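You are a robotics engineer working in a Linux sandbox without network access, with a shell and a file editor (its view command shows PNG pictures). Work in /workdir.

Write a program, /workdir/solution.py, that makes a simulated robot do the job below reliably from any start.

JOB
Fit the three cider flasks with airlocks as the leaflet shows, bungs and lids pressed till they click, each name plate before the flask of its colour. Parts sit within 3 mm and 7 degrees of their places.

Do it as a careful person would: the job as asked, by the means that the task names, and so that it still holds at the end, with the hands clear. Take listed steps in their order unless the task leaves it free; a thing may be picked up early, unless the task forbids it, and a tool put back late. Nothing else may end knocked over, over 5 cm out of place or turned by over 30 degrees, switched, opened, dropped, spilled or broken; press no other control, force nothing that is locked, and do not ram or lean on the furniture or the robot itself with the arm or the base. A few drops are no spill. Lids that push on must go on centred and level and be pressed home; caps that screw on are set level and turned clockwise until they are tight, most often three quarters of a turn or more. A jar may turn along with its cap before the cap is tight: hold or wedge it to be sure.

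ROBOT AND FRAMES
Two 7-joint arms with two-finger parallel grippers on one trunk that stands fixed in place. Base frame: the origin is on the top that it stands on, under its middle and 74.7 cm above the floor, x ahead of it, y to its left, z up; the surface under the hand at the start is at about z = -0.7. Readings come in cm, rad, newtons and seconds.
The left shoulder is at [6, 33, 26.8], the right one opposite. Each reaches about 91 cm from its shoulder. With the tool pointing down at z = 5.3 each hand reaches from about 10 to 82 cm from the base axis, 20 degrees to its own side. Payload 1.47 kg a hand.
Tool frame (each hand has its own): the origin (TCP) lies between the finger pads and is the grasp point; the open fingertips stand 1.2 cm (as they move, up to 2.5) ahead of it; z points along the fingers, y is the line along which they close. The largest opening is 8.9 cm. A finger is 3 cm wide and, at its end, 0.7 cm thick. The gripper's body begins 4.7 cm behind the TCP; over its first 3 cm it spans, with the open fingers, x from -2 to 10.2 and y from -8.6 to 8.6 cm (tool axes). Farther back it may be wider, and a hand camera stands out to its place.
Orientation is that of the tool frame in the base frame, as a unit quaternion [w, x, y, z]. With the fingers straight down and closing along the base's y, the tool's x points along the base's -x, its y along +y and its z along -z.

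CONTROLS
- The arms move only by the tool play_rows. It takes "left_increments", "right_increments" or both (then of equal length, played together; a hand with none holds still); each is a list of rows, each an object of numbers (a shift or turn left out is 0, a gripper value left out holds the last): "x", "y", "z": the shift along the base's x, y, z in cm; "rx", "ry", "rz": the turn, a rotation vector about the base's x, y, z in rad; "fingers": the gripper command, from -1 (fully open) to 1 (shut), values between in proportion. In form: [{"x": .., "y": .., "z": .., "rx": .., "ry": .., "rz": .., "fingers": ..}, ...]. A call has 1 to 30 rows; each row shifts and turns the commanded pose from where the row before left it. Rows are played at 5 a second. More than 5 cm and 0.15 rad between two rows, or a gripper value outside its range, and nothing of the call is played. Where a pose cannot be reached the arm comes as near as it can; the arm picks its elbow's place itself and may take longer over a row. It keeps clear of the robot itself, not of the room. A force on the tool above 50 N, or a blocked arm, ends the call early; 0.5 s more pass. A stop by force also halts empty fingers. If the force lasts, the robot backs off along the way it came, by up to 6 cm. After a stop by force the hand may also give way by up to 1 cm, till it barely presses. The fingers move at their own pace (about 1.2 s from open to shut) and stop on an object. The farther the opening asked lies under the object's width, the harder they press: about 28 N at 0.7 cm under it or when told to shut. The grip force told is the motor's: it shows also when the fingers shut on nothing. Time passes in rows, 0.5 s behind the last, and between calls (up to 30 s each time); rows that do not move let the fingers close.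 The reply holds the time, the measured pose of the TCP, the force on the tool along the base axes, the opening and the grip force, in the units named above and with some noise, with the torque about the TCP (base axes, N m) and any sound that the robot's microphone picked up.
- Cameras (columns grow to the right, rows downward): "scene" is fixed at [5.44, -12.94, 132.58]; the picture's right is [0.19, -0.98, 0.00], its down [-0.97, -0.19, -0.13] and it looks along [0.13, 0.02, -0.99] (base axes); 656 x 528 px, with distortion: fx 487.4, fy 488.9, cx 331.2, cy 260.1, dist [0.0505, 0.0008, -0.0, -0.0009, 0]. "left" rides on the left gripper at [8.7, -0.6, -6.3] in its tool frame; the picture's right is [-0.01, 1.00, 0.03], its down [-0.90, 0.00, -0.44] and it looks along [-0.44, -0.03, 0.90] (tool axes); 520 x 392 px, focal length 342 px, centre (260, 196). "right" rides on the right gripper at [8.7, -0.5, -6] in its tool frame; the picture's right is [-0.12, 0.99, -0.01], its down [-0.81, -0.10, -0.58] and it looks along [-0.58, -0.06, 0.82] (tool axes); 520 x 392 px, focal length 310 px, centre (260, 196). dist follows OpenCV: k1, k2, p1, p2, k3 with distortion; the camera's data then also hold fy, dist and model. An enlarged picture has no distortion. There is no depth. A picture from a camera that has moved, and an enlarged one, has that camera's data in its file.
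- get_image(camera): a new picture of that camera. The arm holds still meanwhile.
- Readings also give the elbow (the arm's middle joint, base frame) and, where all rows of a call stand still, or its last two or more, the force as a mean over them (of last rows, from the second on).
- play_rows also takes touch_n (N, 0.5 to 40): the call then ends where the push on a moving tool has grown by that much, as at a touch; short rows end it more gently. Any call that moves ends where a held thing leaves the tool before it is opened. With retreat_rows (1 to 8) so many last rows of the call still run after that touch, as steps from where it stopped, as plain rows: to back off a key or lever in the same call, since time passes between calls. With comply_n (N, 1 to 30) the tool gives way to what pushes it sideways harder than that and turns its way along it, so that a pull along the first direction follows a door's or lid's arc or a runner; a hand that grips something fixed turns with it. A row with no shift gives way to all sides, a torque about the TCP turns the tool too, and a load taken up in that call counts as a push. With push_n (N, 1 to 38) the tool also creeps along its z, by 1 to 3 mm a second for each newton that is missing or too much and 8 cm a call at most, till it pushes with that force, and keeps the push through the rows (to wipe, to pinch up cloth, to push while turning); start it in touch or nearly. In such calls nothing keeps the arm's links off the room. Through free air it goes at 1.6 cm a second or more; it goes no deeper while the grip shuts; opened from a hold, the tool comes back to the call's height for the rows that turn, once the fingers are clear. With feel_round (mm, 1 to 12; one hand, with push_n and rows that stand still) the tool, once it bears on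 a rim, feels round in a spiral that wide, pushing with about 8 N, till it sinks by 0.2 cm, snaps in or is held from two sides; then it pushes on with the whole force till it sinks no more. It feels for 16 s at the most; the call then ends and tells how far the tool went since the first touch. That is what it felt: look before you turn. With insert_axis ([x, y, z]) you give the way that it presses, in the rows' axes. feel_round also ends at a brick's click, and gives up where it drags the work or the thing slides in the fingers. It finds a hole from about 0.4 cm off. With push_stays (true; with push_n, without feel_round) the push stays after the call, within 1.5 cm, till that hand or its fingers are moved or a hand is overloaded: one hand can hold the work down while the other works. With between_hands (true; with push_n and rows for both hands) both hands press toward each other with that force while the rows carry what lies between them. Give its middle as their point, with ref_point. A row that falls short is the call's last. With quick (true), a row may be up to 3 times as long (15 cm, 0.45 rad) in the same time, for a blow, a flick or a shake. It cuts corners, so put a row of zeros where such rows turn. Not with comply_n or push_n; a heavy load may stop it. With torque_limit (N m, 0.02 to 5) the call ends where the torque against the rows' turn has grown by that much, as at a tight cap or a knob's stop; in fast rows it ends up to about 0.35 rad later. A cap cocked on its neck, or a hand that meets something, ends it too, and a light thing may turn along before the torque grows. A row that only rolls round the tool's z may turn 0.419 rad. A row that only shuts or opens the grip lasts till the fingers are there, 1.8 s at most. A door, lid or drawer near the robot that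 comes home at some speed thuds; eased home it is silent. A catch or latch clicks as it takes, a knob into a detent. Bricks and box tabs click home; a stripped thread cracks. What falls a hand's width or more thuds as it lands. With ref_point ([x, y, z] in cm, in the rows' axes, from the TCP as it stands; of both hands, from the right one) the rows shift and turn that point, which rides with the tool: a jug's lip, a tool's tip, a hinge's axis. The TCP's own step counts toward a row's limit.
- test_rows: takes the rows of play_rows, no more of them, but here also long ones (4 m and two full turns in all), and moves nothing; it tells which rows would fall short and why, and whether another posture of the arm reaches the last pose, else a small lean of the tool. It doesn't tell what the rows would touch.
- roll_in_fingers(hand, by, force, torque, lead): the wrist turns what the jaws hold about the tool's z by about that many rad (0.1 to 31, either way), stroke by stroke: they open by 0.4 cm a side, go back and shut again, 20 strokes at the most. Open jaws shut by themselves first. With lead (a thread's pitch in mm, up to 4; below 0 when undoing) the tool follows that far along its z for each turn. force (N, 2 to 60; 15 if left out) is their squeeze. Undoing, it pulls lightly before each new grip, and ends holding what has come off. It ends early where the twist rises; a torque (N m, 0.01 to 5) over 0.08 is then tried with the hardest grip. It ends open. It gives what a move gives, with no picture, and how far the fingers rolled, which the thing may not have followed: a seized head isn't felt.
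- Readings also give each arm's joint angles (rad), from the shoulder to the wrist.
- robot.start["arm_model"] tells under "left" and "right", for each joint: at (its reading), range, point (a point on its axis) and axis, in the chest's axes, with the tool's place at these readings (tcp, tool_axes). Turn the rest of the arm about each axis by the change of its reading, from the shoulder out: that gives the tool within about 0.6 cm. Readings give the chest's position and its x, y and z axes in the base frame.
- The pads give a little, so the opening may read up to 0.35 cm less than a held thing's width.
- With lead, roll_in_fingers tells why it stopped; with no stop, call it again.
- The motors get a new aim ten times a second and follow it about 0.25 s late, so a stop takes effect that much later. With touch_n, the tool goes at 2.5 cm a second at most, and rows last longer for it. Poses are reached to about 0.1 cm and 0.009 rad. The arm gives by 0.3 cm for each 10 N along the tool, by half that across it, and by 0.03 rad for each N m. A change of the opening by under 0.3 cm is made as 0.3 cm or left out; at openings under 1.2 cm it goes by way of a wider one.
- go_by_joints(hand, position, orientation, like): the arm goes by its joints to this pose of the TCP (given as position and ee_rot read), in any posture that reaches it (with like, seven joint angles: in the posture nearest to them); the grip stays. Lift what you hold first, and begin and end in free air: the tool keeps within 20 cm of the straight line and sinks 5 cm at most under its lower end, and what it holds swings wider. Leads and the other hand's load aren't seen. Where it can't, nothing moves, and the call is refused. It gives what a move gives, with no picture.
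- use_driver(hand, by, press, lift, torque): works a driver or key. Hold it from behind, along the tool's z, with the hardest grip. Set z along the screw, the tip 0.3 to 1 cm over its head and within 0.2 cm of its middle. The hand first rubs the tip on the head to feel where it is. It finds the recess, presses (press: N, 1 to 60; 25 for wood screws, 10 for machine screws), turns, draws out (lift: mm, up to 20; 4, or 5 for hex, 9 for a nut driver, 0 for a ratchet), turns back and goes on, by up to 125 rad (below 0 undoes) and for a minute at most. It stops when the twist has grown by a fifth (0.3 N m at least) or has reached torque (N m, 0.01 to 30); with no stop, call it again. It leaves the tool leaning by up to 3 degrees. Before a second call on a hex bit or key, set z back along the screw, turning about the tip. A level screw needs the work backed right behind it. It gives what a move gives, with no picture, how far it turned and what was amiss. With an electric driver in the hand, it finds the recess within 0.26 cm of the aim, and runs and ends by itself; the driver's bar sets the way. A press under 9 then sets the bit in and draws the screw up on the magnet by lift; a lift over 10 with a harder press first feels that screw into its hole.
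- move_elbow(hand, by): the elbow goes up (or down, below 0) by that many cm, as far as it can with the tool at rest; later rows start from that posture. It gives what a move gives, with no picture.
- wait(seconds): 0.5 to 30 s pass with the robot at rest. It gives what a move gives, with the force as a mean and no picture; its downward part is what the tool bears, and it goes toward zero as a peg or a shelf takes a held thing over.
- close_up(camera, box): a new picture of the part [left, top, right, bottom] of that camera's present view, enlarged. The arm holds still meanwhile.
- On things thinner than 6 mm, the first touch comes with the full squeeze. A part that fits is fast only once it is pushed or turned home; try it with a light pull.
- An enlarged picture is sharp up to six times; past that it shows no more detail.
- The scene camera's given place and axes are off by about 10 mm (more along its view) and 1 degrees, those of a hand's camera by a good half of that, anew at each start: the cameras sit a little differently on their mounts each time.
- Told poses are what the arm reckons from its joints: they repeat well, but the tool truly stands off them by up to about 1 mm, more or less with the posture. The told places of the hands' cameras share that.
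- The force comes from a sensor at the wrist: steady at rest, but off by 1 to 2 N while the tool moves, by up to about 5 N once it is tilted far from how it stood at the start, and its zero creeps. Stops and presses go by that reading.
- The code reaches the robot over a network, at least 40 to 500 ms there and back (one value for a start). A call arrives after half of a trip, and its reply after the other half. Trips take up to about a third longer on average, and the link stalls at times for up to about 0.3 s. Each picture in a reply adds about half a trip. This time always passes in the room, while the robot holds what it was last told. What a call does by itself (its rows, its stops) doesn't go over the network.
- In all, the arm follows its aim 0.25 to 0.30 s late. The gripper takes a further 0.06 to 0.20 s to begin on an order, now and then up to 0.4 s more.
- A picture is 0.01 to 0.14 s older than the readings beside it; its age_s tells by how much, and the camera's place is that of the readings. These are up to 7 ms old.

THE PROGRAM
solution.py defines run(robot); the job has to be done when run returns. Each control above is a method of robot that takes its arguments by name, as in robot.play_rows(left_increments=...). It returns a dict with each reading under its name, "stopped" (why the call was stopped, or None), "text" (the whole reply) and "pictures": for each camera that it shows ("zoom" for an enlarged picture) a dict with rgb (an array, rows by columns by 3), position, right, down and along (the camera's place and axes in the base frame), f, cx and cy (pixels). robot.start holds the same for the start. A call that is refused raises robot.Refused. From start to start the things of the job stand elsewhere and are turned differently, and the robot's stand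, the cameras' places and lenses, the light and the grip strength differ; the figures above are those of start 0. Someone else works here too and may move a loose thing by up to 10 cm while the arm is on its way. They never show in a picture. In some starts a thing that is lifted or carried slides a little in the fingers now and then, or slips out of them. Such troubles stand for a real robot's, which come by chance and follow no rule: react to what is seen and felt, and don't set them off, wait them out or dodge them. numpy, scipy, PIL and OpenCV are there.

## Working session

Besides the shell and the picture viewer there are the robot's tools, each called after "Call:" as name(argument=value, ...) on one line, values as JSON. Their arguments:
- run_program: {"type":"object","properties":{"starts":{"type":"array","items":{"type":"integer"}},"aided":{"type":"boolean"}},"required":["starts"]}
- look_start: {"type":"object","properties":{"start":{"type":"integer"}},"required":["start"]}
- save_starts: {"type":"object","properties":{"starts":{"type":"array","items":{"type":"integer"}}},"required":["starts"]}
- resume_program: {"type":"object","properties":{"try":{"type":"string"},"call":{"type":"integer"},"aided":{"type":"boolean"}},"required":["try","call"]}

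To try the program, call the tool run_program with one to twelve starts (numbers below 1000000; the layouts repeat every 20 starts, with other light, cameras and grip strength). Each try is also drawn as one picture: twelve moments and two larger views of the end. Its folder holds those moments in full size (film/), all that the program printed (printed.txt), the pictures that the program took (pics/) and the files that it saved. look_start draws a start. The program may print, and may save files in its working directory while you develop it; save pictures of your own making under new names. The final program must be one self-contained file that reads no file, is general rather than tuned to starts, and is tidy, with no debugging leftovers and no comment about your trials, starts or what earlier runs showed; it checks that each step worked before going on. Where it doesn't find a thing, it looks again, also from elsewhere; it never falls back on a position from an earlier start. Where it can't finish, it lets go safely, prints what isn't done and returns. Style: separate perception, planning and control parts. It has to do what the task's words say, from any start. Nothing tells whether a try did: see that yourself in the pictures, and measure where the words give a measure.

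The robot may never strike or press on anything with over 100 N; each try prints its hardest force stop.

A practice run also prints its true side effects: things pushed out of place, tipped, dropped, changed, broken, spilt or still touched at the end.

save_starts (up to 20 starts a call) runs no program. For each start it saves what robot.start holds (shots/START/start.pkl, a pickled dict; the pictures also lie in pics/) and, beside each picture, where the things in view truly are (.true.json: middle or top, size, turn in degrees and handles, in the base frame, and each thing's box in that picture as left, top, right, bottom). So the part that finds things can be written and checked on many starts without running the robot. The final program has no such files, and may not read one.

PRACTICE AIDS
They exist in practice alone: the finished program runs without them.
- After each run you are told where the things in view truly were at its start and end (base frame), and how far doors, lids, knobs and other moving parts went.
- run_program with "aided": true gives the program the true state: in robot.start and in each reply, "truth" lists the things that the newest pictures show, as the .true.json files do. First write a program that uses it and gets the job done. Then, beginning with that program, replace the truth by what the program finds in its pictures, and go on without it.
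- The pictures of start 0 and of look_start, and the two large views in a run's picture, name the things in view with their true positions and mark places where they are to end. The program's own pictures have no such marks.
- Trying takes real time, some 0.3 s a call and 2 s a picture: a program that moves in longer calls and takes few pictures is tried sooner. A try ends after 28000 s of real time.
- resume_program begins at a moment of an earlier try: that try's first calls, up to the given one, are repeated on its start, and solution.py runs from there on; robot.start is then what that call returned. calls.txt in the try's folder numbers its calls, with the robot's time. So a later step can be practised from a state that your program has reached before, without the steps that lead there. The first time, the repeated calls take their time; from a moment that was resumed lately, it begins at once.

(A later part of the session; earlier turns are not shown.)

```bash
cd /workdir; cat src/20_perception.py src/28_near.py
```

```text
# ======================================================================================
# Perception: pictures, and fitting the edges of a model to them
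# ======================================================================================

EDGE_CONTRAST = 0.08  # the relative change of colour at which an edge counts half
EDGE_NOISE = 1.5  # px
MODEL_ERROR = 0.06


def ramp(values, zero, one):
    return np.clip((values - zero) / (one - zero), 0, 1)


def sampled(image, pixels):
    """An image's values at a two-dimensional array of pixel positions."""
    return cv2.remap(image, pixels.astype(np.float32), None, cv2.INTER_LINEAR, borderMode=cv2.BORDER_REPLICATE)


def tints_of(rgb):
    """Redness, yellowness and brightness on a logarithmic scale, along the last axis."""
    red, green, blue = np.moveaxis(np.log(rgb + np.float32(8)), -1, 0)
    return np.stack([red - green, green - blue, (red + green + blue) / 3], axis=-1)


class View:
    """A picture from a hand's camera, with the robot as it stood at that moment."""

    def __init__(self, picture, arm, robot_spheres):
        self.rgb = np.asarray(picture["rgb"], np.float32)
        self.size = self.rgb.shape[1::-1]
        self.focal, self.centre = picture["f"], np.array([picture["cx"], picture["cy"]]) - 0.5
        self.arm, self.told_pose = arm, camera_pose(picture)
        self.tool = self.told_pose @ inverse(arm.mount)
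        self.fingers = Thing(finger_shape(arm.opening), self.tool)
        self.robot_distance = np.full(self.rgb.shape[:2], np.inf, np.float32)
        self.chances = {}  # by kind of part, how likely each pixel is to show one
        distances = length(robot_spheres[:, :3] - self.eye) - robot_spheres[:, 3]
        for index in np.argsort(-distances):
            *centre, radius = robot_spheres[index]
            self.paint(self.robot_distance, centre + (radius + 1.4) * BALL, distances[index])

    @property
    def pose(self):
        return self.told_pose @ self.arm.mount_error

    @property
    def eye(self):
        return self.pose[:3, 3]

    @property
    def rays(self):
        pixels = np.stack(np.meshgrid(*map(np.arange, self.size)), axis=-1)
        return (pixels - self.centre) / self.focal @ self.pose[:3, :2].T + self.pose[:3, 2]

    def zoom(self, thing):
        """How many pixels a centimetre of a thing spans."""
        return self.focal / length(thing.middle - self.eye)

    def project(self, points):
        pose = self.pose
        local = (points - pose[:3, 3]) @ pose[:3, :3]
        return self.centre + self.focal * local[..., :2] / np.maximum(local[..., 2:], 0.5)

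    def paint(self, image, corners, value):
        if ((corners - self.eye) @ self.pose[:3, 2]).max() > 2:
            cv2.fillConvexPoly(image, cv2.convexHull(np.int32(self.project(corners) * 8)), value, shift=3)

    def silhouette(self, things, grown=0):
        mask = np.zeros(self.rgb.shape[:2], np.uint8)
        for thing in things:
            for solid in thing.shape.solids:
                self.paint(mask, thing.to_world(solid.corners), 1)
        return cv2.dilate(mask, np.ones((2 * grown + 1,) * 2, np.uint8)) > 0

    def uncovered(self, things):
        """The pixels that show neither the robot nor any of the things."""
        return np.isinf(self.robot_distance) & ~self.silhouette([self.fingers], 6) & ~self.silhouette(things, 2)

    def shows(self, points, screens=()):
        """Whether each point is in the picture, and behind neither an arm nor one of the screens."""
        eye, pixels = self.eye, self.project(points)
        shown = np.all((pixels > 3) & (pixels < np.subtract(self.size, 4)), axis=1)
        columns, rows = pixels[shown].round().astype(int).T
        shown[shown] = self.robot_distance[rows, columns] > length(points[shown] - eye)
        rays = unit(points - eye)
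        for screen in screens:
            near = shown & (length(np.cross(rays, screen.middle - eye)) < screen.radius + 0.2)
            if near.any():
                shown[near] = ~screen.hides(eye, points[near], 0.1)
        return shown

    @property
    def tints(self):
        return tints_of(cv2.GaussianBlur(self.rgb, (0, 0), 0.8))

    def seen_from_above(self, image, frame, cells, pitch):
        """An image of this view laid out on a grid in the xy plane of a frame; rows run along y."""
        lens = np.array([[self.focal, 0, self.centre[0]], [0, self.focal, self.centre[1]], [0, 0, 1]])
        to_pixels = lens @ (inverse(self.pose) @ frame)[:3, [0, 1, 3]] * (pitch, pitch, 1)
        return cv2.warpPerspective(np.float32(image), to_pixels, cells, flags=cv2.INTER_LINEAR | cv2.WARP_INVERSE_MAP)


BALL = unit(np.array([step for step in itertools.product((-1, 0, 1), repeat=3) if any(step)], float))


def freedom(shifts=(), turns=(), growth=0.0):
    """The ways in which a thing may be off: rows of shift, turn and growth, each as large as is usual."""
    rows = [[*shift, 0, 0, 0, 0] for shift in shifts] + [[0, 0, 0, *turn, 0] for turn in turns]
    rows = np.array(rows + [[0, 0, 0, 0, 0, 0, growth]])
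    return rows[rows.any(axis=1)]


def sliding(shift, turn=0.0, rise=0.0, growth=0.0):
    """The freedom of a thing that stands on something level."""
    return freedom([shift * X, shift * Y, rise * Z], [turn * Z], growth)


def varied(thing, change):
    middle = thing.middle
    pose = shifted(middle + change[:3]) @ turned(change[3:6]) @ shifted(-middle) @ thing.pose
    return replace(thing, pose=pose, scale=thing.scale * np.exp(change[6]))


class Trace:
    """The edges of a thing that a view shows, and the picture's edges across each of them."""

    def __init__(self, thing, view, screens, reach):
        points, tangents = thing.edges(view.eye, 4 / view.zoom(thing))
        screens = [screen for screen in (*screens, view.fingers) if screen.shape is not thing.shape
                   or length(screen.middle - thing.middle) > 0.5 * thing.radius]
        shown = view.shows(points, screens)
        self.share_shown = shown.sum() / max(len(shown), 1)
        points, tangents = points[shown], tangents[shown]
        pixels = view.project(points)
        along = unit(view.project(points + 0.01 * tangents) - pixels)
        across = along[:, ::-1] * (1, -1)
        rates = np.einsum("nij,nj->ni", view.project(points[:, None] + 0.01 * np.eye(3)) - pixels[:, None], across) / 0.01
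        growth = np.einsum("ni,ni->n", points - thing.pose[:3, 3], rates)
        self.thing_rates = np.column_stack([rates, np.cross(points - thing.middle, rates), growth])
        axes = view.pose[:3, :3]
        self.camera_rates = -np.hstack([rates @ axes, np.cross(points - view.eye, rates) @ axes])
        self.strengths = self.offsets = np.zeros((0, 2 * reach + 1), np.float32)
        if len(points):
            self.find_edges(view.rgb, view.chances.get(thing.shape), pixels, along, across, reach)

    def find_edges(self, rgb, chances, pixels, along, across, reach):
        """Edges count less where the thing's colour is on neither side of them."""
        steps = np.arange(-reach - 2, reach + 3)
        lines = pixels[:, None] + steps[:, None] * across[:, None]
        before, on, after = (sampled(rgb, lines + side * along[:, None]) for side in (-1, 0, 1))
        colours = (before + on + after) / 3
        slopes = length(colours[:, 2:] - colours[:, :-2])
        left, middle, right = slopes[:, :-2], slopes[:, 1:-1], slopes[:, 2:]
        peaks = (middle > left) & (middle >= right)
        contrast = np.maximum(middle - length(after - before)[:, 2:-2], 0) / (length(colours[:, 2:-2]) + 40)
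        self.strengths = peaks * contrast / (contrast + EDGE_CONTRAST)
        if chances is not None:
            self.strengths *= ramp(cv2.dilate(sampled(chances, lines), np.ones((1, 7), np.uint8)), -0.2, 0.5)[:, 2:-2]
        self.offsets = steps[2:-2] + peaks * (right - left) / np.maximum(2 * (2 * middle - left - right), 1e-6)

    def matches(self, width, change=np.zeros(7)):
        """For each sample, the offset and the merit of the best edge within about width px of where a change puts it."""
        expected = (self.thing_rates @ change)[:, None]
        merits = self.strengths * np.exp(-0.5 * ((self.offsets - expected) / width) ** 2)
        best = np.arange(len(merits)), merits.argmax(axis=1)
        return self.offsets[best], merits[best]


def best_change(thing, views, screens, free, finest):
    """The change of a thing that puts most of its edges on edges of the pictures."""
    zoom = max(view.zoom(thing) for view in views)
    sway = zoom * (length(free[:, :3]) + 0.6 * thing.radius * length(free[:, 3:])).max()
    reach = int(np.clip(3 * sway, 5, 90))
    traces = [Trace(thing, view, screens, reach) for view in views]
    strengths = np.vstack([trace.strengths for trace in traces])
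    if len(strengths) < 8:
        return np.zeros(7)
    rates = np.float32(np.vstack([trace.thing_rates for trace in traces]) @ free.T)
    stride = 1 + len(rates) // 300
    strengths, rates = np.pad(strengths[::stride], ((0, 0), (1, 1))), rates[::stride]
    chance, count = np.random.default_rng(0), 20 * len(free) ** 2
    guesses, spread = np.zeros((1, len(free))), 1.3
    for _ in range(5):
        fresh = np.resize(guesses, (count, len(free))) + spread * chance.normal(size=(count, len(free)))
        guesses, spread = np.vstack([guesses, fresh]), spread * 0.5
        width = max(finest, 0.4 * sway * spread)
        evidence = cv2.dilate(strengths, np.ones((1, 2 * int(0.7 * width) + 1), np.uint8))
        evidence = cv2.GaussianBlur(evidence, (2 * int(2 * width) + 1, 1), 0.7 * width)
        evidence[:, [0, -1]] = 0
        columns = np.clip(np.float32(guesses) @ rates.T + reach + 1.5, 0, 2 * reach + 2).astype(np.int32)
        scores = evidence[np.arange(len(rates)), columns].mean(axis=1) * (1 - 0.01 * length(guesses) ** 2)
        guesses = guesses[np.argsort(-scores)[:count // 16]]
    return guesses[0] @ free


def settle(thing, views, screens, free, widths=(2.5, 1.5, 1.2)):
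    """Draws a thing that is nearly right onto the edges of the pictures, by least squares."""
    for width in widths:
        traces = [Trace(thing, view, screens, int(3 * width)) for view in views]
        offsets, merits = np.hstack([trace.matches(width) for trace in traces])
        rates = np.vstack([trace.thing_rates for trace in traces]) @ free.T
        weighted = rates.T * merits / EDGE_NOISE ** 2
        thing = varied(thing, np.linalg.solve(weighted @ rates + np.eye(len(free)), weighted @ offsets) @ free)
    return thing


def model_blur(thing, views):
    """How many pixels the edges may be off because the model is not exact."""
    return max([1.0] + [view.zoom(thing) * MODEL_ERROR for view in views])


def fit(thing, views, screens, free, blur=1.0):
    """Searches for a thing within its freedom; with more blur, the views may disagree more."""
    blur *= model_blur(thing, views)
    rough = varied(thing, best_change(thing, views, screens, free, blur))
    return settle(rough, views, screens, free, np.multiply((2.5, 1.5, 1.2), blur))


def support(thing, views, screens, blur=1.0):
    """How well the pictures show the thing's edges where it is thought to be, from 0 to 1."""
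    width = 1.2 * blur * model_blur(thing, views)
    merits = np.concatenate([Trace(thing, view, screens, int(3 * width)).matches(width)[1] for view in views])
    return merits.sum() / (len(merits) + 10)


def best_fit(guesses, views, screens, free, blur=1.0):
    """The guess that can be fitted to the views best, and its support."""
    def rated(things):
        return max(((thing, support(thing, views, screens, blur)) for thing in things), key=lambda pair: pair[1])

    best, _ = rated([fit(guess, views, screens, free, blur) for guess in guesses])
    return rated([best, fit(best, views, screens, 0.5 * free, blur)])


def share_shown(thing, views, screens):
    """How many whole sights of a thing the views add up to."""
    return sum(Trace(thing, view, screens, 1).share_shown for view in views)


def calibrate(landmark, views, screens, rise=0.4):
    """Corrects the cameras' mounts so that all views agree on a standing landmark, and returns it.

    Its height may be off by about rise.
    """
    arms = list({view.arm: None for view in views})
    usual, free = np.array([0.5, 0.5, 0.5, 0.01, 0.01, 0.01]), sliding(1.2, 0.05, rise, 0.04)
    for leeway, width in ((1.2, 3), (0.8, 3), (0.5, 2), (0, 4), (0, 2), (0, 1.5), (0, 1.2)):
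        errors = [np.concatenate(difference(np.eye(4), arm.mount_error)) / usual for arm in arms]
        pull = -np.concatenate([*errors, np.zeros(len(free))])
        normal = np.eye(len(pull))
        for view in views:
            loose = sliding(leeway, 0.02 * leeway, leeway)
            change = best_change(landmark, [view], screens, loose, 2.0) if leeway else np.zeros(7)
            trace = Trace(landmark, view, screens, int(3 * width + 40 * leeway))
            offsets, merits = trace.matches(width, change)
            rates = np.hstack([trace.camera_rates * usual, trace.thing_rates @ free.T])
            columns = np.r_[6 * arms.index(view.arm) + np.arange(6), -len(free):0]
            weighted = rates.T * merits / EDGE_NOISE ** 2
            normal[np.ix_(columns, columns)] += weighted @ rates
            pull[columns] += weighted @ offsets
        steps = np.linalg.solve(normal, pull)
        for arm, step in zip(arms, steps[:-len(free)].reshape(-1, 6) * usual):
            arm.mount_error = arm.mount_error @ shifted(step[:3]) @ turned(step[3:])
        landmark = varied(landmark, steps[-len(free):] @ free)
    return landmark


# ======================================================================================
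# Perception: close looks
# ======================================================================================


def second_thoughts(part, like, view, world):
    """A part and its likeness, or another account of it that fits a close view clearly better."""
    rivals = dict(accounts(part.shape, part.middle, [view], world))
    askew, askew_like = propped_up([part, *rivals], [view], world)
    doubt = 1.5 if is_upright(part) and not world.has_loss_near(part.middle) else 1.15
    best = max([(part, 1.15 * like), *rivals.items(), (askew, askew_like / doubt)], key=lambda pair: pair[1])[0]
    return best, likeness(best, [view], world)


def follow_up(world, view, wanted):
    """Corrects a wanted part and the things near it by a fresh view, and forgets those that are gone."""
    colour_chances(view, world)
    for thing in sorted(world.loose, key=view.zoom, reverse=True):
        needed = 0.25 if thing is wanted else 0.7
        if view.zoom(thing) > 10 and share_shown(thing, [view], world.screens()) > needed:
            is_part = thing.shape in KINDS
            can_turn = not (is_part and thing.shape.is_round and abs(thing.pose[2, 2]) > 0.8)
            seen, score = best_fit([thing], [view], world.screens(), sliding(0.4, 0.25 / thing.radius * can_turn))
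            seen = right_way_round(seen, [view]) if thing is wanted else seen
            score = likeness(seen, [view], world) if is_part else score
            if thing is wanted and score < SURE_LIKENESS:
                seen, score = second_thoughts(seen, score, view, world.without(thing))
            if score < LEAST_LIKENESS:
                world.lose(thing)
            elif is_part:
                thing.pose = seen.pose


def has_stayed(part, view, world):
    """Whether a part is, for all that a view shows, where it was seen a moment ago."""
    if share_shown(part, [view], world.screens()) < 0.25:
        return True
    colour_chances(view, world)
    seen, _ = best_fit([part], [view], world.screens(), sliding(0.3))
    return length(seen.middle - part.middle) < 0.6 and likeness(seen, [view], world) > LEAST_LIKENESS / 2


def squeezed(part, view):
    """A held part as it looks: the fingers flatten a rubber bung."""
    if part.shape is not BUNG:
        return part
    closing = inverse(part.pose) @ view.tool[:, 1]
    flattening = 1 - (view.arm.opening + PAD_GIVE) / np.ptp(part.corners @ view.tool[:3, 1])
    return replace(part, shape=BUNG.carried(np.eye(4) - flattening * np.outer(closing, closing)))


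def find_held(part, view):
    """A part in the fingers, which may have slid or swung from where it was taken.

    One view tells little along its line of sight, so the simplest account that fits is preferred.
    """
    if view.arm.opening < EDGE_ON_WIDTH:
        return part
    x, y, z = view.tool[:3, :3].T
    model, across = squeezed(part, view), unit(np.cross(y, part.middle - view.eye))
    steady, score = best_fit([model], [view], (), freedom([0.15 * across, 0.1 * y], 0.002 * np.eye(3)))
    slid, slid_score = best_fit([model], [view], (), freedom([0.6 * x, 0.1 * y, 0.6 * z], 0.002 * np.eye(3)))
    swung, swung_score = best_fit([model, slid], [view], (), freedom([0.6 * x, 0.1 * y, 0.6 * z], [0.2 * y]))
    if swung_score > 1.2 * max(score, slid_score):
        return replace(part, pose=swung.pose)
    has_slid = slid_score > 1.2 * score or abs((steady.middle - model.middle) @ across) > 0.2
    return replace(part, pose=slid.pose if has_slid and slid_score > 0.95 * score else steady.pose)


def assembly(world):
    """The rack and what has been fitted to it, as one thing; the bells are hidden in their cups."""
    shapes = [RACK] + [kind.carried(shifted((FLASK_XS[flask], *kind.seat)))
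                       for kind, flask in world.fitted if kind is not BELL]
    whole = Shape("assembly", [solid for shape in shapes for solid in shape.solids],
                  [mark for shape in shapes for mark in shape.marks])
    return replace(world.rack, shape=whole)


def find_standing(plate, view, world):
    """A plate that is known to stand upright between the fingers, but not how far along them."""
    colour_chances(view, world)
    along, across, _ = plate.pose[:3, :3].T
    guesses = [replace(plate, pose=shifted(shift * along) @ plate.pose) for shift in (0.0, -0.8, 0.8)]
    return best_fit(guesses, [view], (), freedom([0.5 * along, 0.1 * across]))[0]


def find_seated(seat, view, world):
    """The part that a view shows at or next to a seat, or None. In doubt it stands upright."""
    colour_chances(view, world)
    offset = rack_offset(view, world, seat)
    expected = [replace(seat, pose=offset @ seat.pose)]
    upright, score = best_fit(expected, [view], world.screens(), sliding(0.25))
    cocked, cocked_score = best_fit(expected, [view], world.screens(), freedom(0.3 * np.eye(3), 0.15 * np.eye(3)))
    part = cocked if cocked_score > 1.25 * score else upright
    return replace(part, pose=inverse(offset) @ part.pose) if likeness(part, [view], world) > LEAST_LIKENESS else None


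def rack_offset(view, world, part):
    """The motion that takes the rack from where it is thought to be to where a view shows it behind a part.

    Down at the plates, too little of it is in view to tell its height.
    """
    whole = assembly(world)
    free = freedom(0.2 * np.eye(3), 0.004 * np.eye(3)) if part.shape in AIRLOCK else sliding(0.15, 0.004)
    return fit(whole, [view], [part], free).pose @ inverse(whole.pose)
```

```bash
cd /workdir; cat dev/off.py dev/x_dev.py dev/trace_dev.py dev/rec.py dev/prep.py dev/bells.py dev/lidpress.py; ls runs | tail -30
```

```text
import sys,pickle,time,glob,re; sys.path.insert(0,'/workdir/dev')
from lib import *
import lib
from mont import mont
np.set_printoptions(suppress=True,precision=2,linewidth=170)
def load(run,sel=None):
    L=pickle.load(open(run+'/log.pkl','rb')); A={s:Arm(s,L['start']) for s in('left','right')}; V=[]; T={}
    for i,l in enumerate(L['log']):
        if sel is not None and i not in sel: continue
        for a in A.values(): a.read(l['state'])
        a=A[l['cam']]; o=A['left' if l['cam']=='right' else 'right']
        v=View(l['pic'],a,np.vstack([MAST,a.link_spheres(a.posture),o.spheres(o.posture)])); v.tag=l['tag']; v.truth=l.get('truth'); v.state=l['state']; V.append(v)
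        for t in l.get('truth') or []: T[t['name'],tuple(np.round(t['centre'][:2]))]=t
    return A,V,list(T.values())
def draw(v,things,screens=(),k=1,mask=False):
    im=cv2.resize(v.rgb[...,::-1].astype(np.uint8),None,fx=k,fy=k,interpolation=cv2.INTER_CUBIC if k>1 else cv2.INTER_AREA)
    if mask: cv2.drawContours(im,cv2.findContours(cv2.resize(np.uint8(np.isfinite(v.robot_distance)),None,fx=k,fy=k),1,1)[0],-1,(255,255,0),1)
    for t in things:
        if t is None: continue
        if not any(s.spacing for s in t.shape.solids): P=t.to_world(np.linspace((-100,0,0),(100,0,0),200))
        else: P,_=t.edges(v.eye)
        P=P[v.shows(P,[s for s in screens if s is not t])]
        for u in (v.project(P)+.5)*k-.5: cv2.circle(im,tuple(np.int32(u*16).tolist()),12 if k>1 else 8,(255,0,255),-1,cv2.LINE_AA,4)
    return im
def crop(v,t,things,size=200,screens=()):
    c=v.project(t.middle); r=max(12,1.35*t.radius*v.focal/length(t.middle-v.eye)); k=size/2/r
    M=np.array([[k,0,size/2-k*c[0]],[0,k,size/2-k*c[1]]]); im=cv2.warpAffine(v.rgb[...,::-1].astype(np.uint8),M,(size,size),flags=cv2.INTER_CUBIC)
    for t in things:
        P,_=t.edges(v.eye); P=P[v.shows(P,[s for s in (*screens,v.fingers) if s.shape is not t.shape])]
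        for u in v.project(P)@M[:,:2].T+M[:,2]: cv2.circle(im,tuple(np.int32(u*16).tolist()),10,(255,0,255),-1,cv2.LINE_AA,4)
    return im
def err(a): s,t=difference(np.eye(4),a.mount_error); return np.r_[s,np.degrees(t)]
def yaw(t): return np.degrees(np.arctan2(t.pose[1,0],t.pose[0,0]))
def save(ims,cols,labels=None,f='a'): cv2.imwrite(f'/workdir/tmp/{f}.jpg',mont(ims,cols,labels))
NAMES={'airlock cup':CUP,'airlock bell':BELL,'rubber bung':BUNG,'airlock lid':LID,'red name plate':PLATES[0],'yellow name plate':PLATES[1],'green name plate':PLATES[2],'slotted block':BLOCK,'airlock rest':REST}
SCALES={0:1.065,1:.923,2:.981,3:.959,4:1.013,5:1.032,6:.933,7:.928,8:.959,9:1.076,10:.928,11:1.004,12:.946,13:1.047,14:1.0,15:1.043,16:1.0,17:.975,18:.969,19:1.004}
def true_things(T,s):
    out=[]
    for t in T:
        if t['name'] in NAMES and t['tilt']<3:
            out.append(Thing(NAMES[t['name']],shifted((*t['centre'][:2],t['foot_top_z'][0]))@turned(Z,np.radians(t['yaw'])),s))
    return out
def surveys(): return sorted(glob.glob('/workdir/runs/01[234]_*'),key=lambda r:int(r.split('start')[-1])%20)
def thing_of(t,s,table):
    n=t['name']; Y_=turned(Z,np.radians(t['yaw']))
    if n=='leaflet': return Thing(LEAFLET,shifted((*t['centre'][:2],table))@Y_@shifted((0,-t['size'][1]/2,0)),t['size'][0]/43)
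    sh=NAMES[n]
    return Thing(sh,shifted(t['centre'])@Y_@turned(X,np.radians(t['tilt']))@shifted(-s*sh.middle),s)
def true_world(n,run=None):
    A,V,T=load(run or surveys()[n]); P,s,E=pickle.load(open('/workdir/data/racks.pkl','rb'))[n]
    for k in A: A[k].mount_error=E[k]
    w=World(Thing(RACK,P,s)); w.fixtures=[Thing(WALL,P),Thing(MAST_FOOT,np.eye(4))]+[Thing(ARM_FOOT,shifted((*a.shoulder[:2],0))) for a in A.values()]
    dz=w.table-np.median([t['foot_top_z'][0] for t in T if 'plate' not in t['name']])
    for t in T:
        th=thing_of(t,s,w.table-dz); th.pose=shifted(dz*Z)@th.pose; w.loose.append(th)
    return w,A,V
def tilt(g): return int(round(np.degrees(np.arccos(np.clip(-g.pose[2,2],-1,1))*(1 if g.pose[2,0]<0 else -1))))
SH={s.name:s for s in (RACK,BLOCK,REST,LEAFLET,ARM_FOOT,WALL,*KINDS)}
def full_world(n):
    """true world, completed by found furniture and the found direction of lying cups"""
    w,A,V=true_world(n)
    for name,P,s in pickle.load(open(f'/workdir/data/found{n}.pkl','rb')):
        t=Thing(SH[name],P,s)
        if t.shape not in KINDS and w.missing(t.shape) and (n,t.shape)!=(14,REST): w.loose.append(t)
        for p in w.parts(CUP):
            if t.shape is CUP and not is_upright(p) and length(p.middle-t.middle)<1.5 and p.pose[:3,2]@P[:3,2]<0: p.pose=shifted(p.middle)@turned(Z,np.pi)@shifted(-p.middle)@p.pose
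    for a in A.values(): a.parking=parking(w,a)
    return w,A,V
SH[MAST_FOOT.name]=MAST_FOOT
def replay(run,call):
    """world as last dumped before a call, the arms, and the views by call number"""
    run=glob.glob(f'/workdir/runs/{run}*')[0]; L=pickle.load(open(run+'/log.pkl','rb')); A,V,_=load(run); W=L['worlds']; D=W[max([k for k in W if k<=call] or [min(W)])]
    mk=lambda t:Thing(SH[t[0]],t[1],t[2]); w=World(mk(D['rack'])); w.loose=[mk(t) for t in D['loose']]
    w.fixtures=[Thing(ARM_FOOT,shifted((*a.shoulder[:2],0))) for a in A.values()]+[Thing(MAST_FOOT,np.eye(4)),Thing(WALL,w.rack.pose)]
    for n,i in D['fitted']: w.fitted[SH[n],i]=w.seat(SH[n],i)
    st=[c[2] for c in L['calls'][:call] if 'left_position' in c[2]][-1]
    for k,a in A.items(): a.mount_error=D['mount'][k]; a.parking=parking(w,a); a.read(st)
    return w,A,{int(v.tag[1:]):v for v in V},L
def calls(L,a,b):
    for i in range(a,b+1):
        n,k,r=L['calls'][i-1]
        if n=='get_image' or isinstance(r,str): print(i,n,r if isinstance(r,str) else ''); continue
        h=k.get('hand') or ('left' if 'left_increments' in k else 'right'); rows=k.get(h+'_increments',[])
        print(i,n[:4],h[0],len(rows),np.array([sum(x.get(c,0) for x in rows) for c in 'xyz']),{a:b for a,b in k.items() if a in('touch_n','push_n')},'t',r['t'],r[h+'_position'],'F',r[h+'_force'],'w',r[h+'_gripper_width'],r[h+'_gripper_force'],(r['stopped'] or '')[:90],r.get('heard',''))
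def tl(p): return int(round(np.degrees(np.arccos(p.pose[2,2].clip(-1,1)))))
class Run:
    """lazy access to a traced run"""
    def __init__(s,run):
        s.dir=glob.glob(f'/workdir/runs/{run}*')[0]; s.L=L=pickle.load(open(s.dir+'/log.pkl','rb')); s.txt=open(s.dir+'/printed.txt').read()
        s.A={k:Arm(k,L['start']) for k in('left','right')}; s.logs={int(l['tag'][1:]):l for l in L['log']}
    def world(s,call):
        W=s.L['worlds']; D=W[max([k for k in W if k<=call] or [min(W)])]; mk=lambda t:Thing(SH[t[0]],t[1],t[2]); w=World(mk(D['rack'])); w.loose=[mk(t) for t in D['loose']]
        w.fixtures=[Thing(ARM_FOOT,shifted((*a.shoulder[:2],0))) for a in s.A.values()]+[Thing(MAST_FOOT,np.eye(4)),Thing(WALL,w.rack.pose)]
        for n,i in D['fitted']: w.fitted[SH[n],i]=w.seat(SH[n],i)
        for k,a in s.A.items(): a.mount_error=D['mount'][k]
        return w
    def arms(s,call):
        w=s.world(call); st=[c[2] for c in s.L['calls'][:call] if 'left_position' in c[2]][-1]
        for a in s.A.values(): a.parking=parking(w,a); a.read(st)
        return list(s.A.values())
    def view(s,c):
        l=s.logs[c]
        for a in s.A.values(): a.read(l['state'])
        a=s.A[l['cam']]; o=s.A['left' if l['cam']=='right' else 'right']
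        v=View(l['pic'],a,np.vstack([MAST,a.link_spheres(a.posture),o.spheres(o.posture)])); v.truth=l.get('truth'); return v
    def pics(s,cs,cols=3,k=.8): save([cv2.resize(s.logs[c]['pic']['rgb'][...,::-1],None,fx=k,fy=k,interpolation=cv2.INTER_AREA) for c in cs],cols,cs)
    def lines(s,name): return [(int(m[1]),SH[m[2]],np.array(m[3].split(),float),int(m[4])) for m in re.finditer(rf'^ *(\d+) +\d+ {name} (.*?)@\[(.*?)\]/(\d+)',s.txt,re.M)]
_run = run
def run(robot):
    import sys; sys.path.insert(0,'/workdir/dev')
    from rec import Rec, watchdog
    import trace_dev
    watchdog(2700); robot=Rec(robot); trace_dev.install(globals(),robot)
    try: _run(robot)
    finally: robot.save()
"""prints what the program does; G = the program's globals"""
import numpy as np, time, functools, pickle
def install(G,robot):
    np.set_printoptions(suppress=True,precision=2,linewidth=200)
    Thing,Visit,diff=G['Thing'],G['Visit'],G['difference']
    def fmt(x):
        if isinstance(x,Thing): return f'{x.shape.name}@{x.middle}/{np.degrees(np.arccos(np.clip(x.pose[2,2],-1,1))):.0f}'
        if isinstance(x,G['Arm']): return x.side[0]
        if isinstance(x,Visit): return f'goal{x.goal[:3,3]}'
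        if isinstance(x,G['Transfer']): return f"{x.pick.arm.side} {fmt(x.part)} w{x.grasp.width:.1f} tilt {np.degrees(np.arccos(-x.pick.goal[2,2].clip(-1,1))):.0f}->{np.degrees(np.arccos(-x.place.goal[2,2].clip(-1,1))):.0f} seat {bool(x.seat)} q{x.pick.goal_posture} q{x.place.goal_posture}"
        if isinstance(x,G['Shape']): return x.name
        if isinstance(x,np.ndarray): return str(x[:3,3] if x.shape==(4,4) else x)
        if isinstance(x,float): return f'{x:.2f}'
        if isinstance(x,dict): return '{'+', '.join(f'{fmt(k)}:{fmt(v)}' for k,v in x.items())+'}'
        if isinstance(x,(list,tuple)): return '['+' '.join(filter(None,map(fmt,x)))+']'
        return str(x) if isinstance(x,(bool,int,str,np.bool_,type(None))) else ''
    def stamp(): return f'{len(robot.calls):4d} {robot.last["t"]:4.0f}'
    def wrap(owner,name,show=None):
        f=owner[name] if isinstance(owner,dict) else getattr(owner,name)
        def g(*a,**k):
            t=time.process_time(); r=f(*a,**k); t=time.process_time()-t
            print(stamp(),name,show(r,*a,**k) if show else fmt(r),f'({t:.0f}s)' if t>2 else '',flush=True); return r
        owner.__setitem__(name,g) if isinstance(owner,dict) else setattr(owner,name,g)
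    def truth(th):
        T=robot.log[-1].get('truth') or []
        T=[t for t in T if t['name'].endswith(th.shape.name)]
        if not T: return ''
        t=min(T,key=lambda t:np.linalg.norm(t['centre']-th.middle)); return f" err{th.middle-t['centre']}/{t['tilt']}"
    def dump(w,arms):
        s=lambda t:(t.shape.name,t.pose,t.scale)
        robot.worlds[len(robot.calls)]=dict(rack=s(w.rack),loose=[s(t) for t in w.loose],fitted=[(k.name,i) for k,i in w.fitted],mount={a.side:a.mount_error for a in arms})
    robot.worlds={}
    wrap(G,'find_rack'); wrap(G,'match_plates'); wrap(G,'calibrate',lambda r,l,V,s,**k:f'{r.pose[:3,3]} {r.scale:.3f} {G["support"](r,V,s):.2f}')
    wrap(G,'take_stock',lambda r,w,V:f'views {len(V)} missing {[(s.name,w.missing(s)) for s in G["KINDS"]+G["FURNITURE"] if w.missing(s)]} doubt {fmt(r)}')
    wrap(G,'next_transfer',lambda r,w,arms,seat:(dump(w,arms),f'======== {fmt(r)}')[1])
    wrap(G,'follow_up',lambda r,w,v,p:f'{fmt(p)}{truth(p)} share {G["share_shown"](p,[v],w.screens()):.2f} like {G["likeness"](p,[v],w):.2f} losses {fmt(w.losses)}')
    wrap(G,'find_held',lambda r,p,v:f'moved {(r.middle-p.middle)@v.tool[:3,:3]} {np.degrees(np.linalg.norm(diff(p.pose,r.pose)[1])):.1f}deg{truth(r)}')
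    wrap(G,'find_standing',lambda r,p,v,w:f'moved {(r.middle-p.middle)@p.pose[:3,:3]}{truth(r)}')
    wrap(G,'rack_offset',lambda r,v,w,s:f'{G["carried"](r,s.middle)-s.middle}')
    wrap(G,'find_seated',lambda r,s,v,w:f'{r and r.middle-s.middle}{r and fmt(r).split("]")[1]}{r and truth(r)}')
    wrap(G['Scout'],'look_at',lambda r,s,t,*a:f'{t} {[(v.arm.side,v.eye) for v in r]}')
    wrap(G['Driver'],'sink',lambda r,d,a,g,f:f'{f} -> {r:.2f} side {(a.tool-g)[:2,3]} clicks {d.clicks}')
    wrap(G['Driver'],'set_fingers',lambda r,d,a,o:f'{o:.2f} -> {a.opening:.2f} {robot.last[a.side+"_gripper_force"]}')
    for n in ('insert','insert_edge_on','press_home'): wrap(G['Fitter'],n,lambda r,f,*a:f'{fmt(r)} clicks {f.driver.clicks}')
    wrap(G,'has_stayed',lambda r,p,v,w:f'{r}')
    if robot.resumed and robot.resumed['world']:
        D=robot.resumed['world']; SH={s.name:s for s in [G['RACK']]+G['FURNITURE']+G['KINDS']}; mk=lambda t:Thing(SH[t[0]],t[1],t[2])
        def survey(s):
            w=s.world; w.rack=mk(D['rack']); w.loose=[mk(t) for t in D['loose']]
            w.fixtures=[Thing(G['ARM_FOOT'],G['shifted'](a.shoulder*(1,1,0))) for a in s.arms]+[Thing(G['MAST_FOOT'],np.eye(4)),Thing(G['WALL'],w.rack.pose)]
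            for n,i in D['fitted']: w.fitted[SH[n],i]=w.seat(SH[n],i)
            for a in s.arms: a.mount_error=D['mount'][a.side]; a.parking=G['parking'](w,a)
            return G['PLATES']
        G['Scout'].survey=survey; fill=G['Job'].fill
        G['Job'].fill=lambda j,*a:fill(j,*a) if len(j.world.fitted)<len(D['fitted'])+robot.resumed['more'] else None
import pickle, time, numpy as np, cv2
def watchdog(sec):
    import signal, faulthandler
    def h(*a): raise KeyboardInterrupt('watchdog')
    try: signal.signal(signal.SIGALRM,h); signal.alarm(int(sec))
    except ValueError: pass
    faulthandler.dump_traceback_later(sec+60,exit=True,file=open('watchdog.txt','w'))
class Rec:
    """records every call and reply"""
    def __init__(s,r):
        s.r=r; s.start=r.start; s.Refused=r.Refused; s.calls=[]; s.last=r.start; s.log=[]; s.wall=0; s.t0=time.time(); s.resumed=None
        if r.start.get('t',1)>0.5:
            s.resumed=R=pickle.load(open('/workdir/tmp/resume.pkl','rb')); s.calls=[('old',{},'')]*R['call']
            s.start={**R['start'],**s.wait(seconds=0.5)}; s.start['pictures']={c:s.get_image(camera=c)['pictures'][c] for c in('left','right')}
    def __getattr__(s,n):
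        def f(**k):
            t=time.time()
            try: r=getattr(s.r,n)(**k)
            except s.Refused as e:
                print('  # refused',n,e); s.calls.append((n,k,str(e))); raise
            finally: s.wall+=time.time()-t
            s.calls.append((n,k,r))
            if 'left_position' in r: s.last=r
            if n=='go_by_joints':
                q=np.array(r[k['hand']+'_joint angles'])
                if abs(q-k['like']).max()>0.12 or r['stopped']: print('  # joints off',len(s.calls),k['hand'],np.round(k['like'],2),q.round(2),r['stopped'])
            if n=='play_rows' and r['stopped'] and 'as was asked' not in r['stopped']: print('  # stop',len(s.calls),r['stopped'][:150])
            if r.get('heard'): print('  # heard',len(s.calls),r['heard'])
            for p in (r.get('pictures') or {}).values():
                s.log.append(dict(cam=k['camera'],tag=f'c{len(s.calls)}',pic=p,state={a:b for a,b in s.last.items() if a not in('pictures','text')},truth=r.get('truth')))
            return r
        return f
    def save(s):
        print(f'  # calls {len(s.calls)} pics {len(s.log)} sim {s.last["t"]:.0f} robot wall {s.wall:.0f} own {time.time()-s.t0-s.wall:.0f}')
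        pickle.dump(dict(start=s.start,log=s.log,calls=s.calls,worlds=s.__dict__.get('worlds')),open('log.pkl','wb'))
"""python dev/prep.py RUN CALL [N]: prepares a resume with the logged world; it stops after N more parts are fitted"""
import sys,glob,pickle
L=pickle.load(open(glob.glob(f'/workdir/runs/{sys.argv[1]}*')[0]+'/log.pkl','rb')); c=int(sys.argv[2]); W=L['worlds'] or {}; k=max([k for k in W if k<=c],default=None)
pickle.dump(dict(start=L['start'],call=c,world=W.get(k),more=int((sys.argv+[99])[3])),open('/workdir/tmp/resume.pkl','wb')); print('world from call',k)
"""history of the true offset of each seated bell from its cup"""
from off import *
for run in sys.argv[1:]:
  for d in sorted(glob.glob(f'/workdir/runs/{run}*')):
    R=Run(d.split('/')[-1]); H={}
    for c,l in R.logs.items():
        T=l['truth'] or []
        for t in T:
            if t['name']=='airlock bell' and 18<t['centre'][2]<26.5:
                cups=[u for u in T if u['name']=='airlock cup' and length(np.subtract(u['centre'],t['centre']))<3.2]
                if cups:
                    e=np.subtract(t['centre'],cups[0]['centre']).round(1); h=H.setdefault(tuple(np.round(np.array(cups[0]['centre'][:2])/4)),[]); s=f'{e[0]:.1f},{e[1]:.1f}/{t["tilt"]}'
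                    if not h or h[-1][1]!=s: h.append((c,s))
    print(d[-12:])
    for k,h in H.items(): print('   ',' '.join(f'{c}:{s}' for c,s in h))
"""true shift of the bell call by call while a lid is put on"""
from off import *
for run in sys.argv[1:]:
  for d in sorted(glob.glob(f'/workdir/runs/{run}*')):
    R=Run(d.split('/')[-1]); C=R.L['calls']
    for i,(n,k,r) in enumerate(C):
        if isinstance(r,dict) and 'snap' in str(r.get('heard')):
            h='left' if 'left_increments' in k else 'right'; p=np.array(r[h+'_position'])
            def tr(j): return {t['name'].split()[-1]:t for t in C[j][2].get('truth') or [] if length((t['centre']-p)[:2])<2.5 and t['centre'][2]>12}
            j0=max(j for j in range(i) if C[j][0]=='get_image')+1; T=tr(j0)
            if not {'bell','cup','lid'}<=set(T): continue
            f=lambda a,b:'%+.1f,%+.1f'%tuple(np.subtract(a['centre'],b['centre'])[:2])
            print(d[-12:],j0+1,'w%.2f'%(C[j0][2][h+'_gripper_width']/R.world(i).rack.scale),'lid',f(T['lid'],T['cup']),'t',T['lid']['tilt'],'yaw%3d'%((T['lid']['yaw']-T['cup']['yaw'])%360),'bell',f(T['bell'],T['cup']),'|',' '.join(f"{C[j][1].get('touch_n',C[j][1].get('push_n',''))}:{f(tr(j)['bell'],tr(j-1)['bell'])}/{(tr(j)['bell']['yaw']-tr(j-1)['bell']['yaw']):.0f}/{(tr(j)['cup']['yaw']-tr(j-1)['cup']['yaw']):.0f}" for j in range(j0+1,i+2)).replace('+0.0,+0.0','0'),'| end',f(tr(i+1)['bell'],tr(i+1)['cup']))
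014_start72
014_start73
014_start75
014_start76
014_start77
014_start78
014_start79
014_start94
015_start98
016_start100
017_start98
018_start100
019_start98
020_start98
021_start98
022_start102
023_start103
023_start115
024_start101
024_start110
024_start112
025_start104
025_start106
025_start107
026_start106
027_start107
028_start108
028_start109
028_start111
028_start113
```

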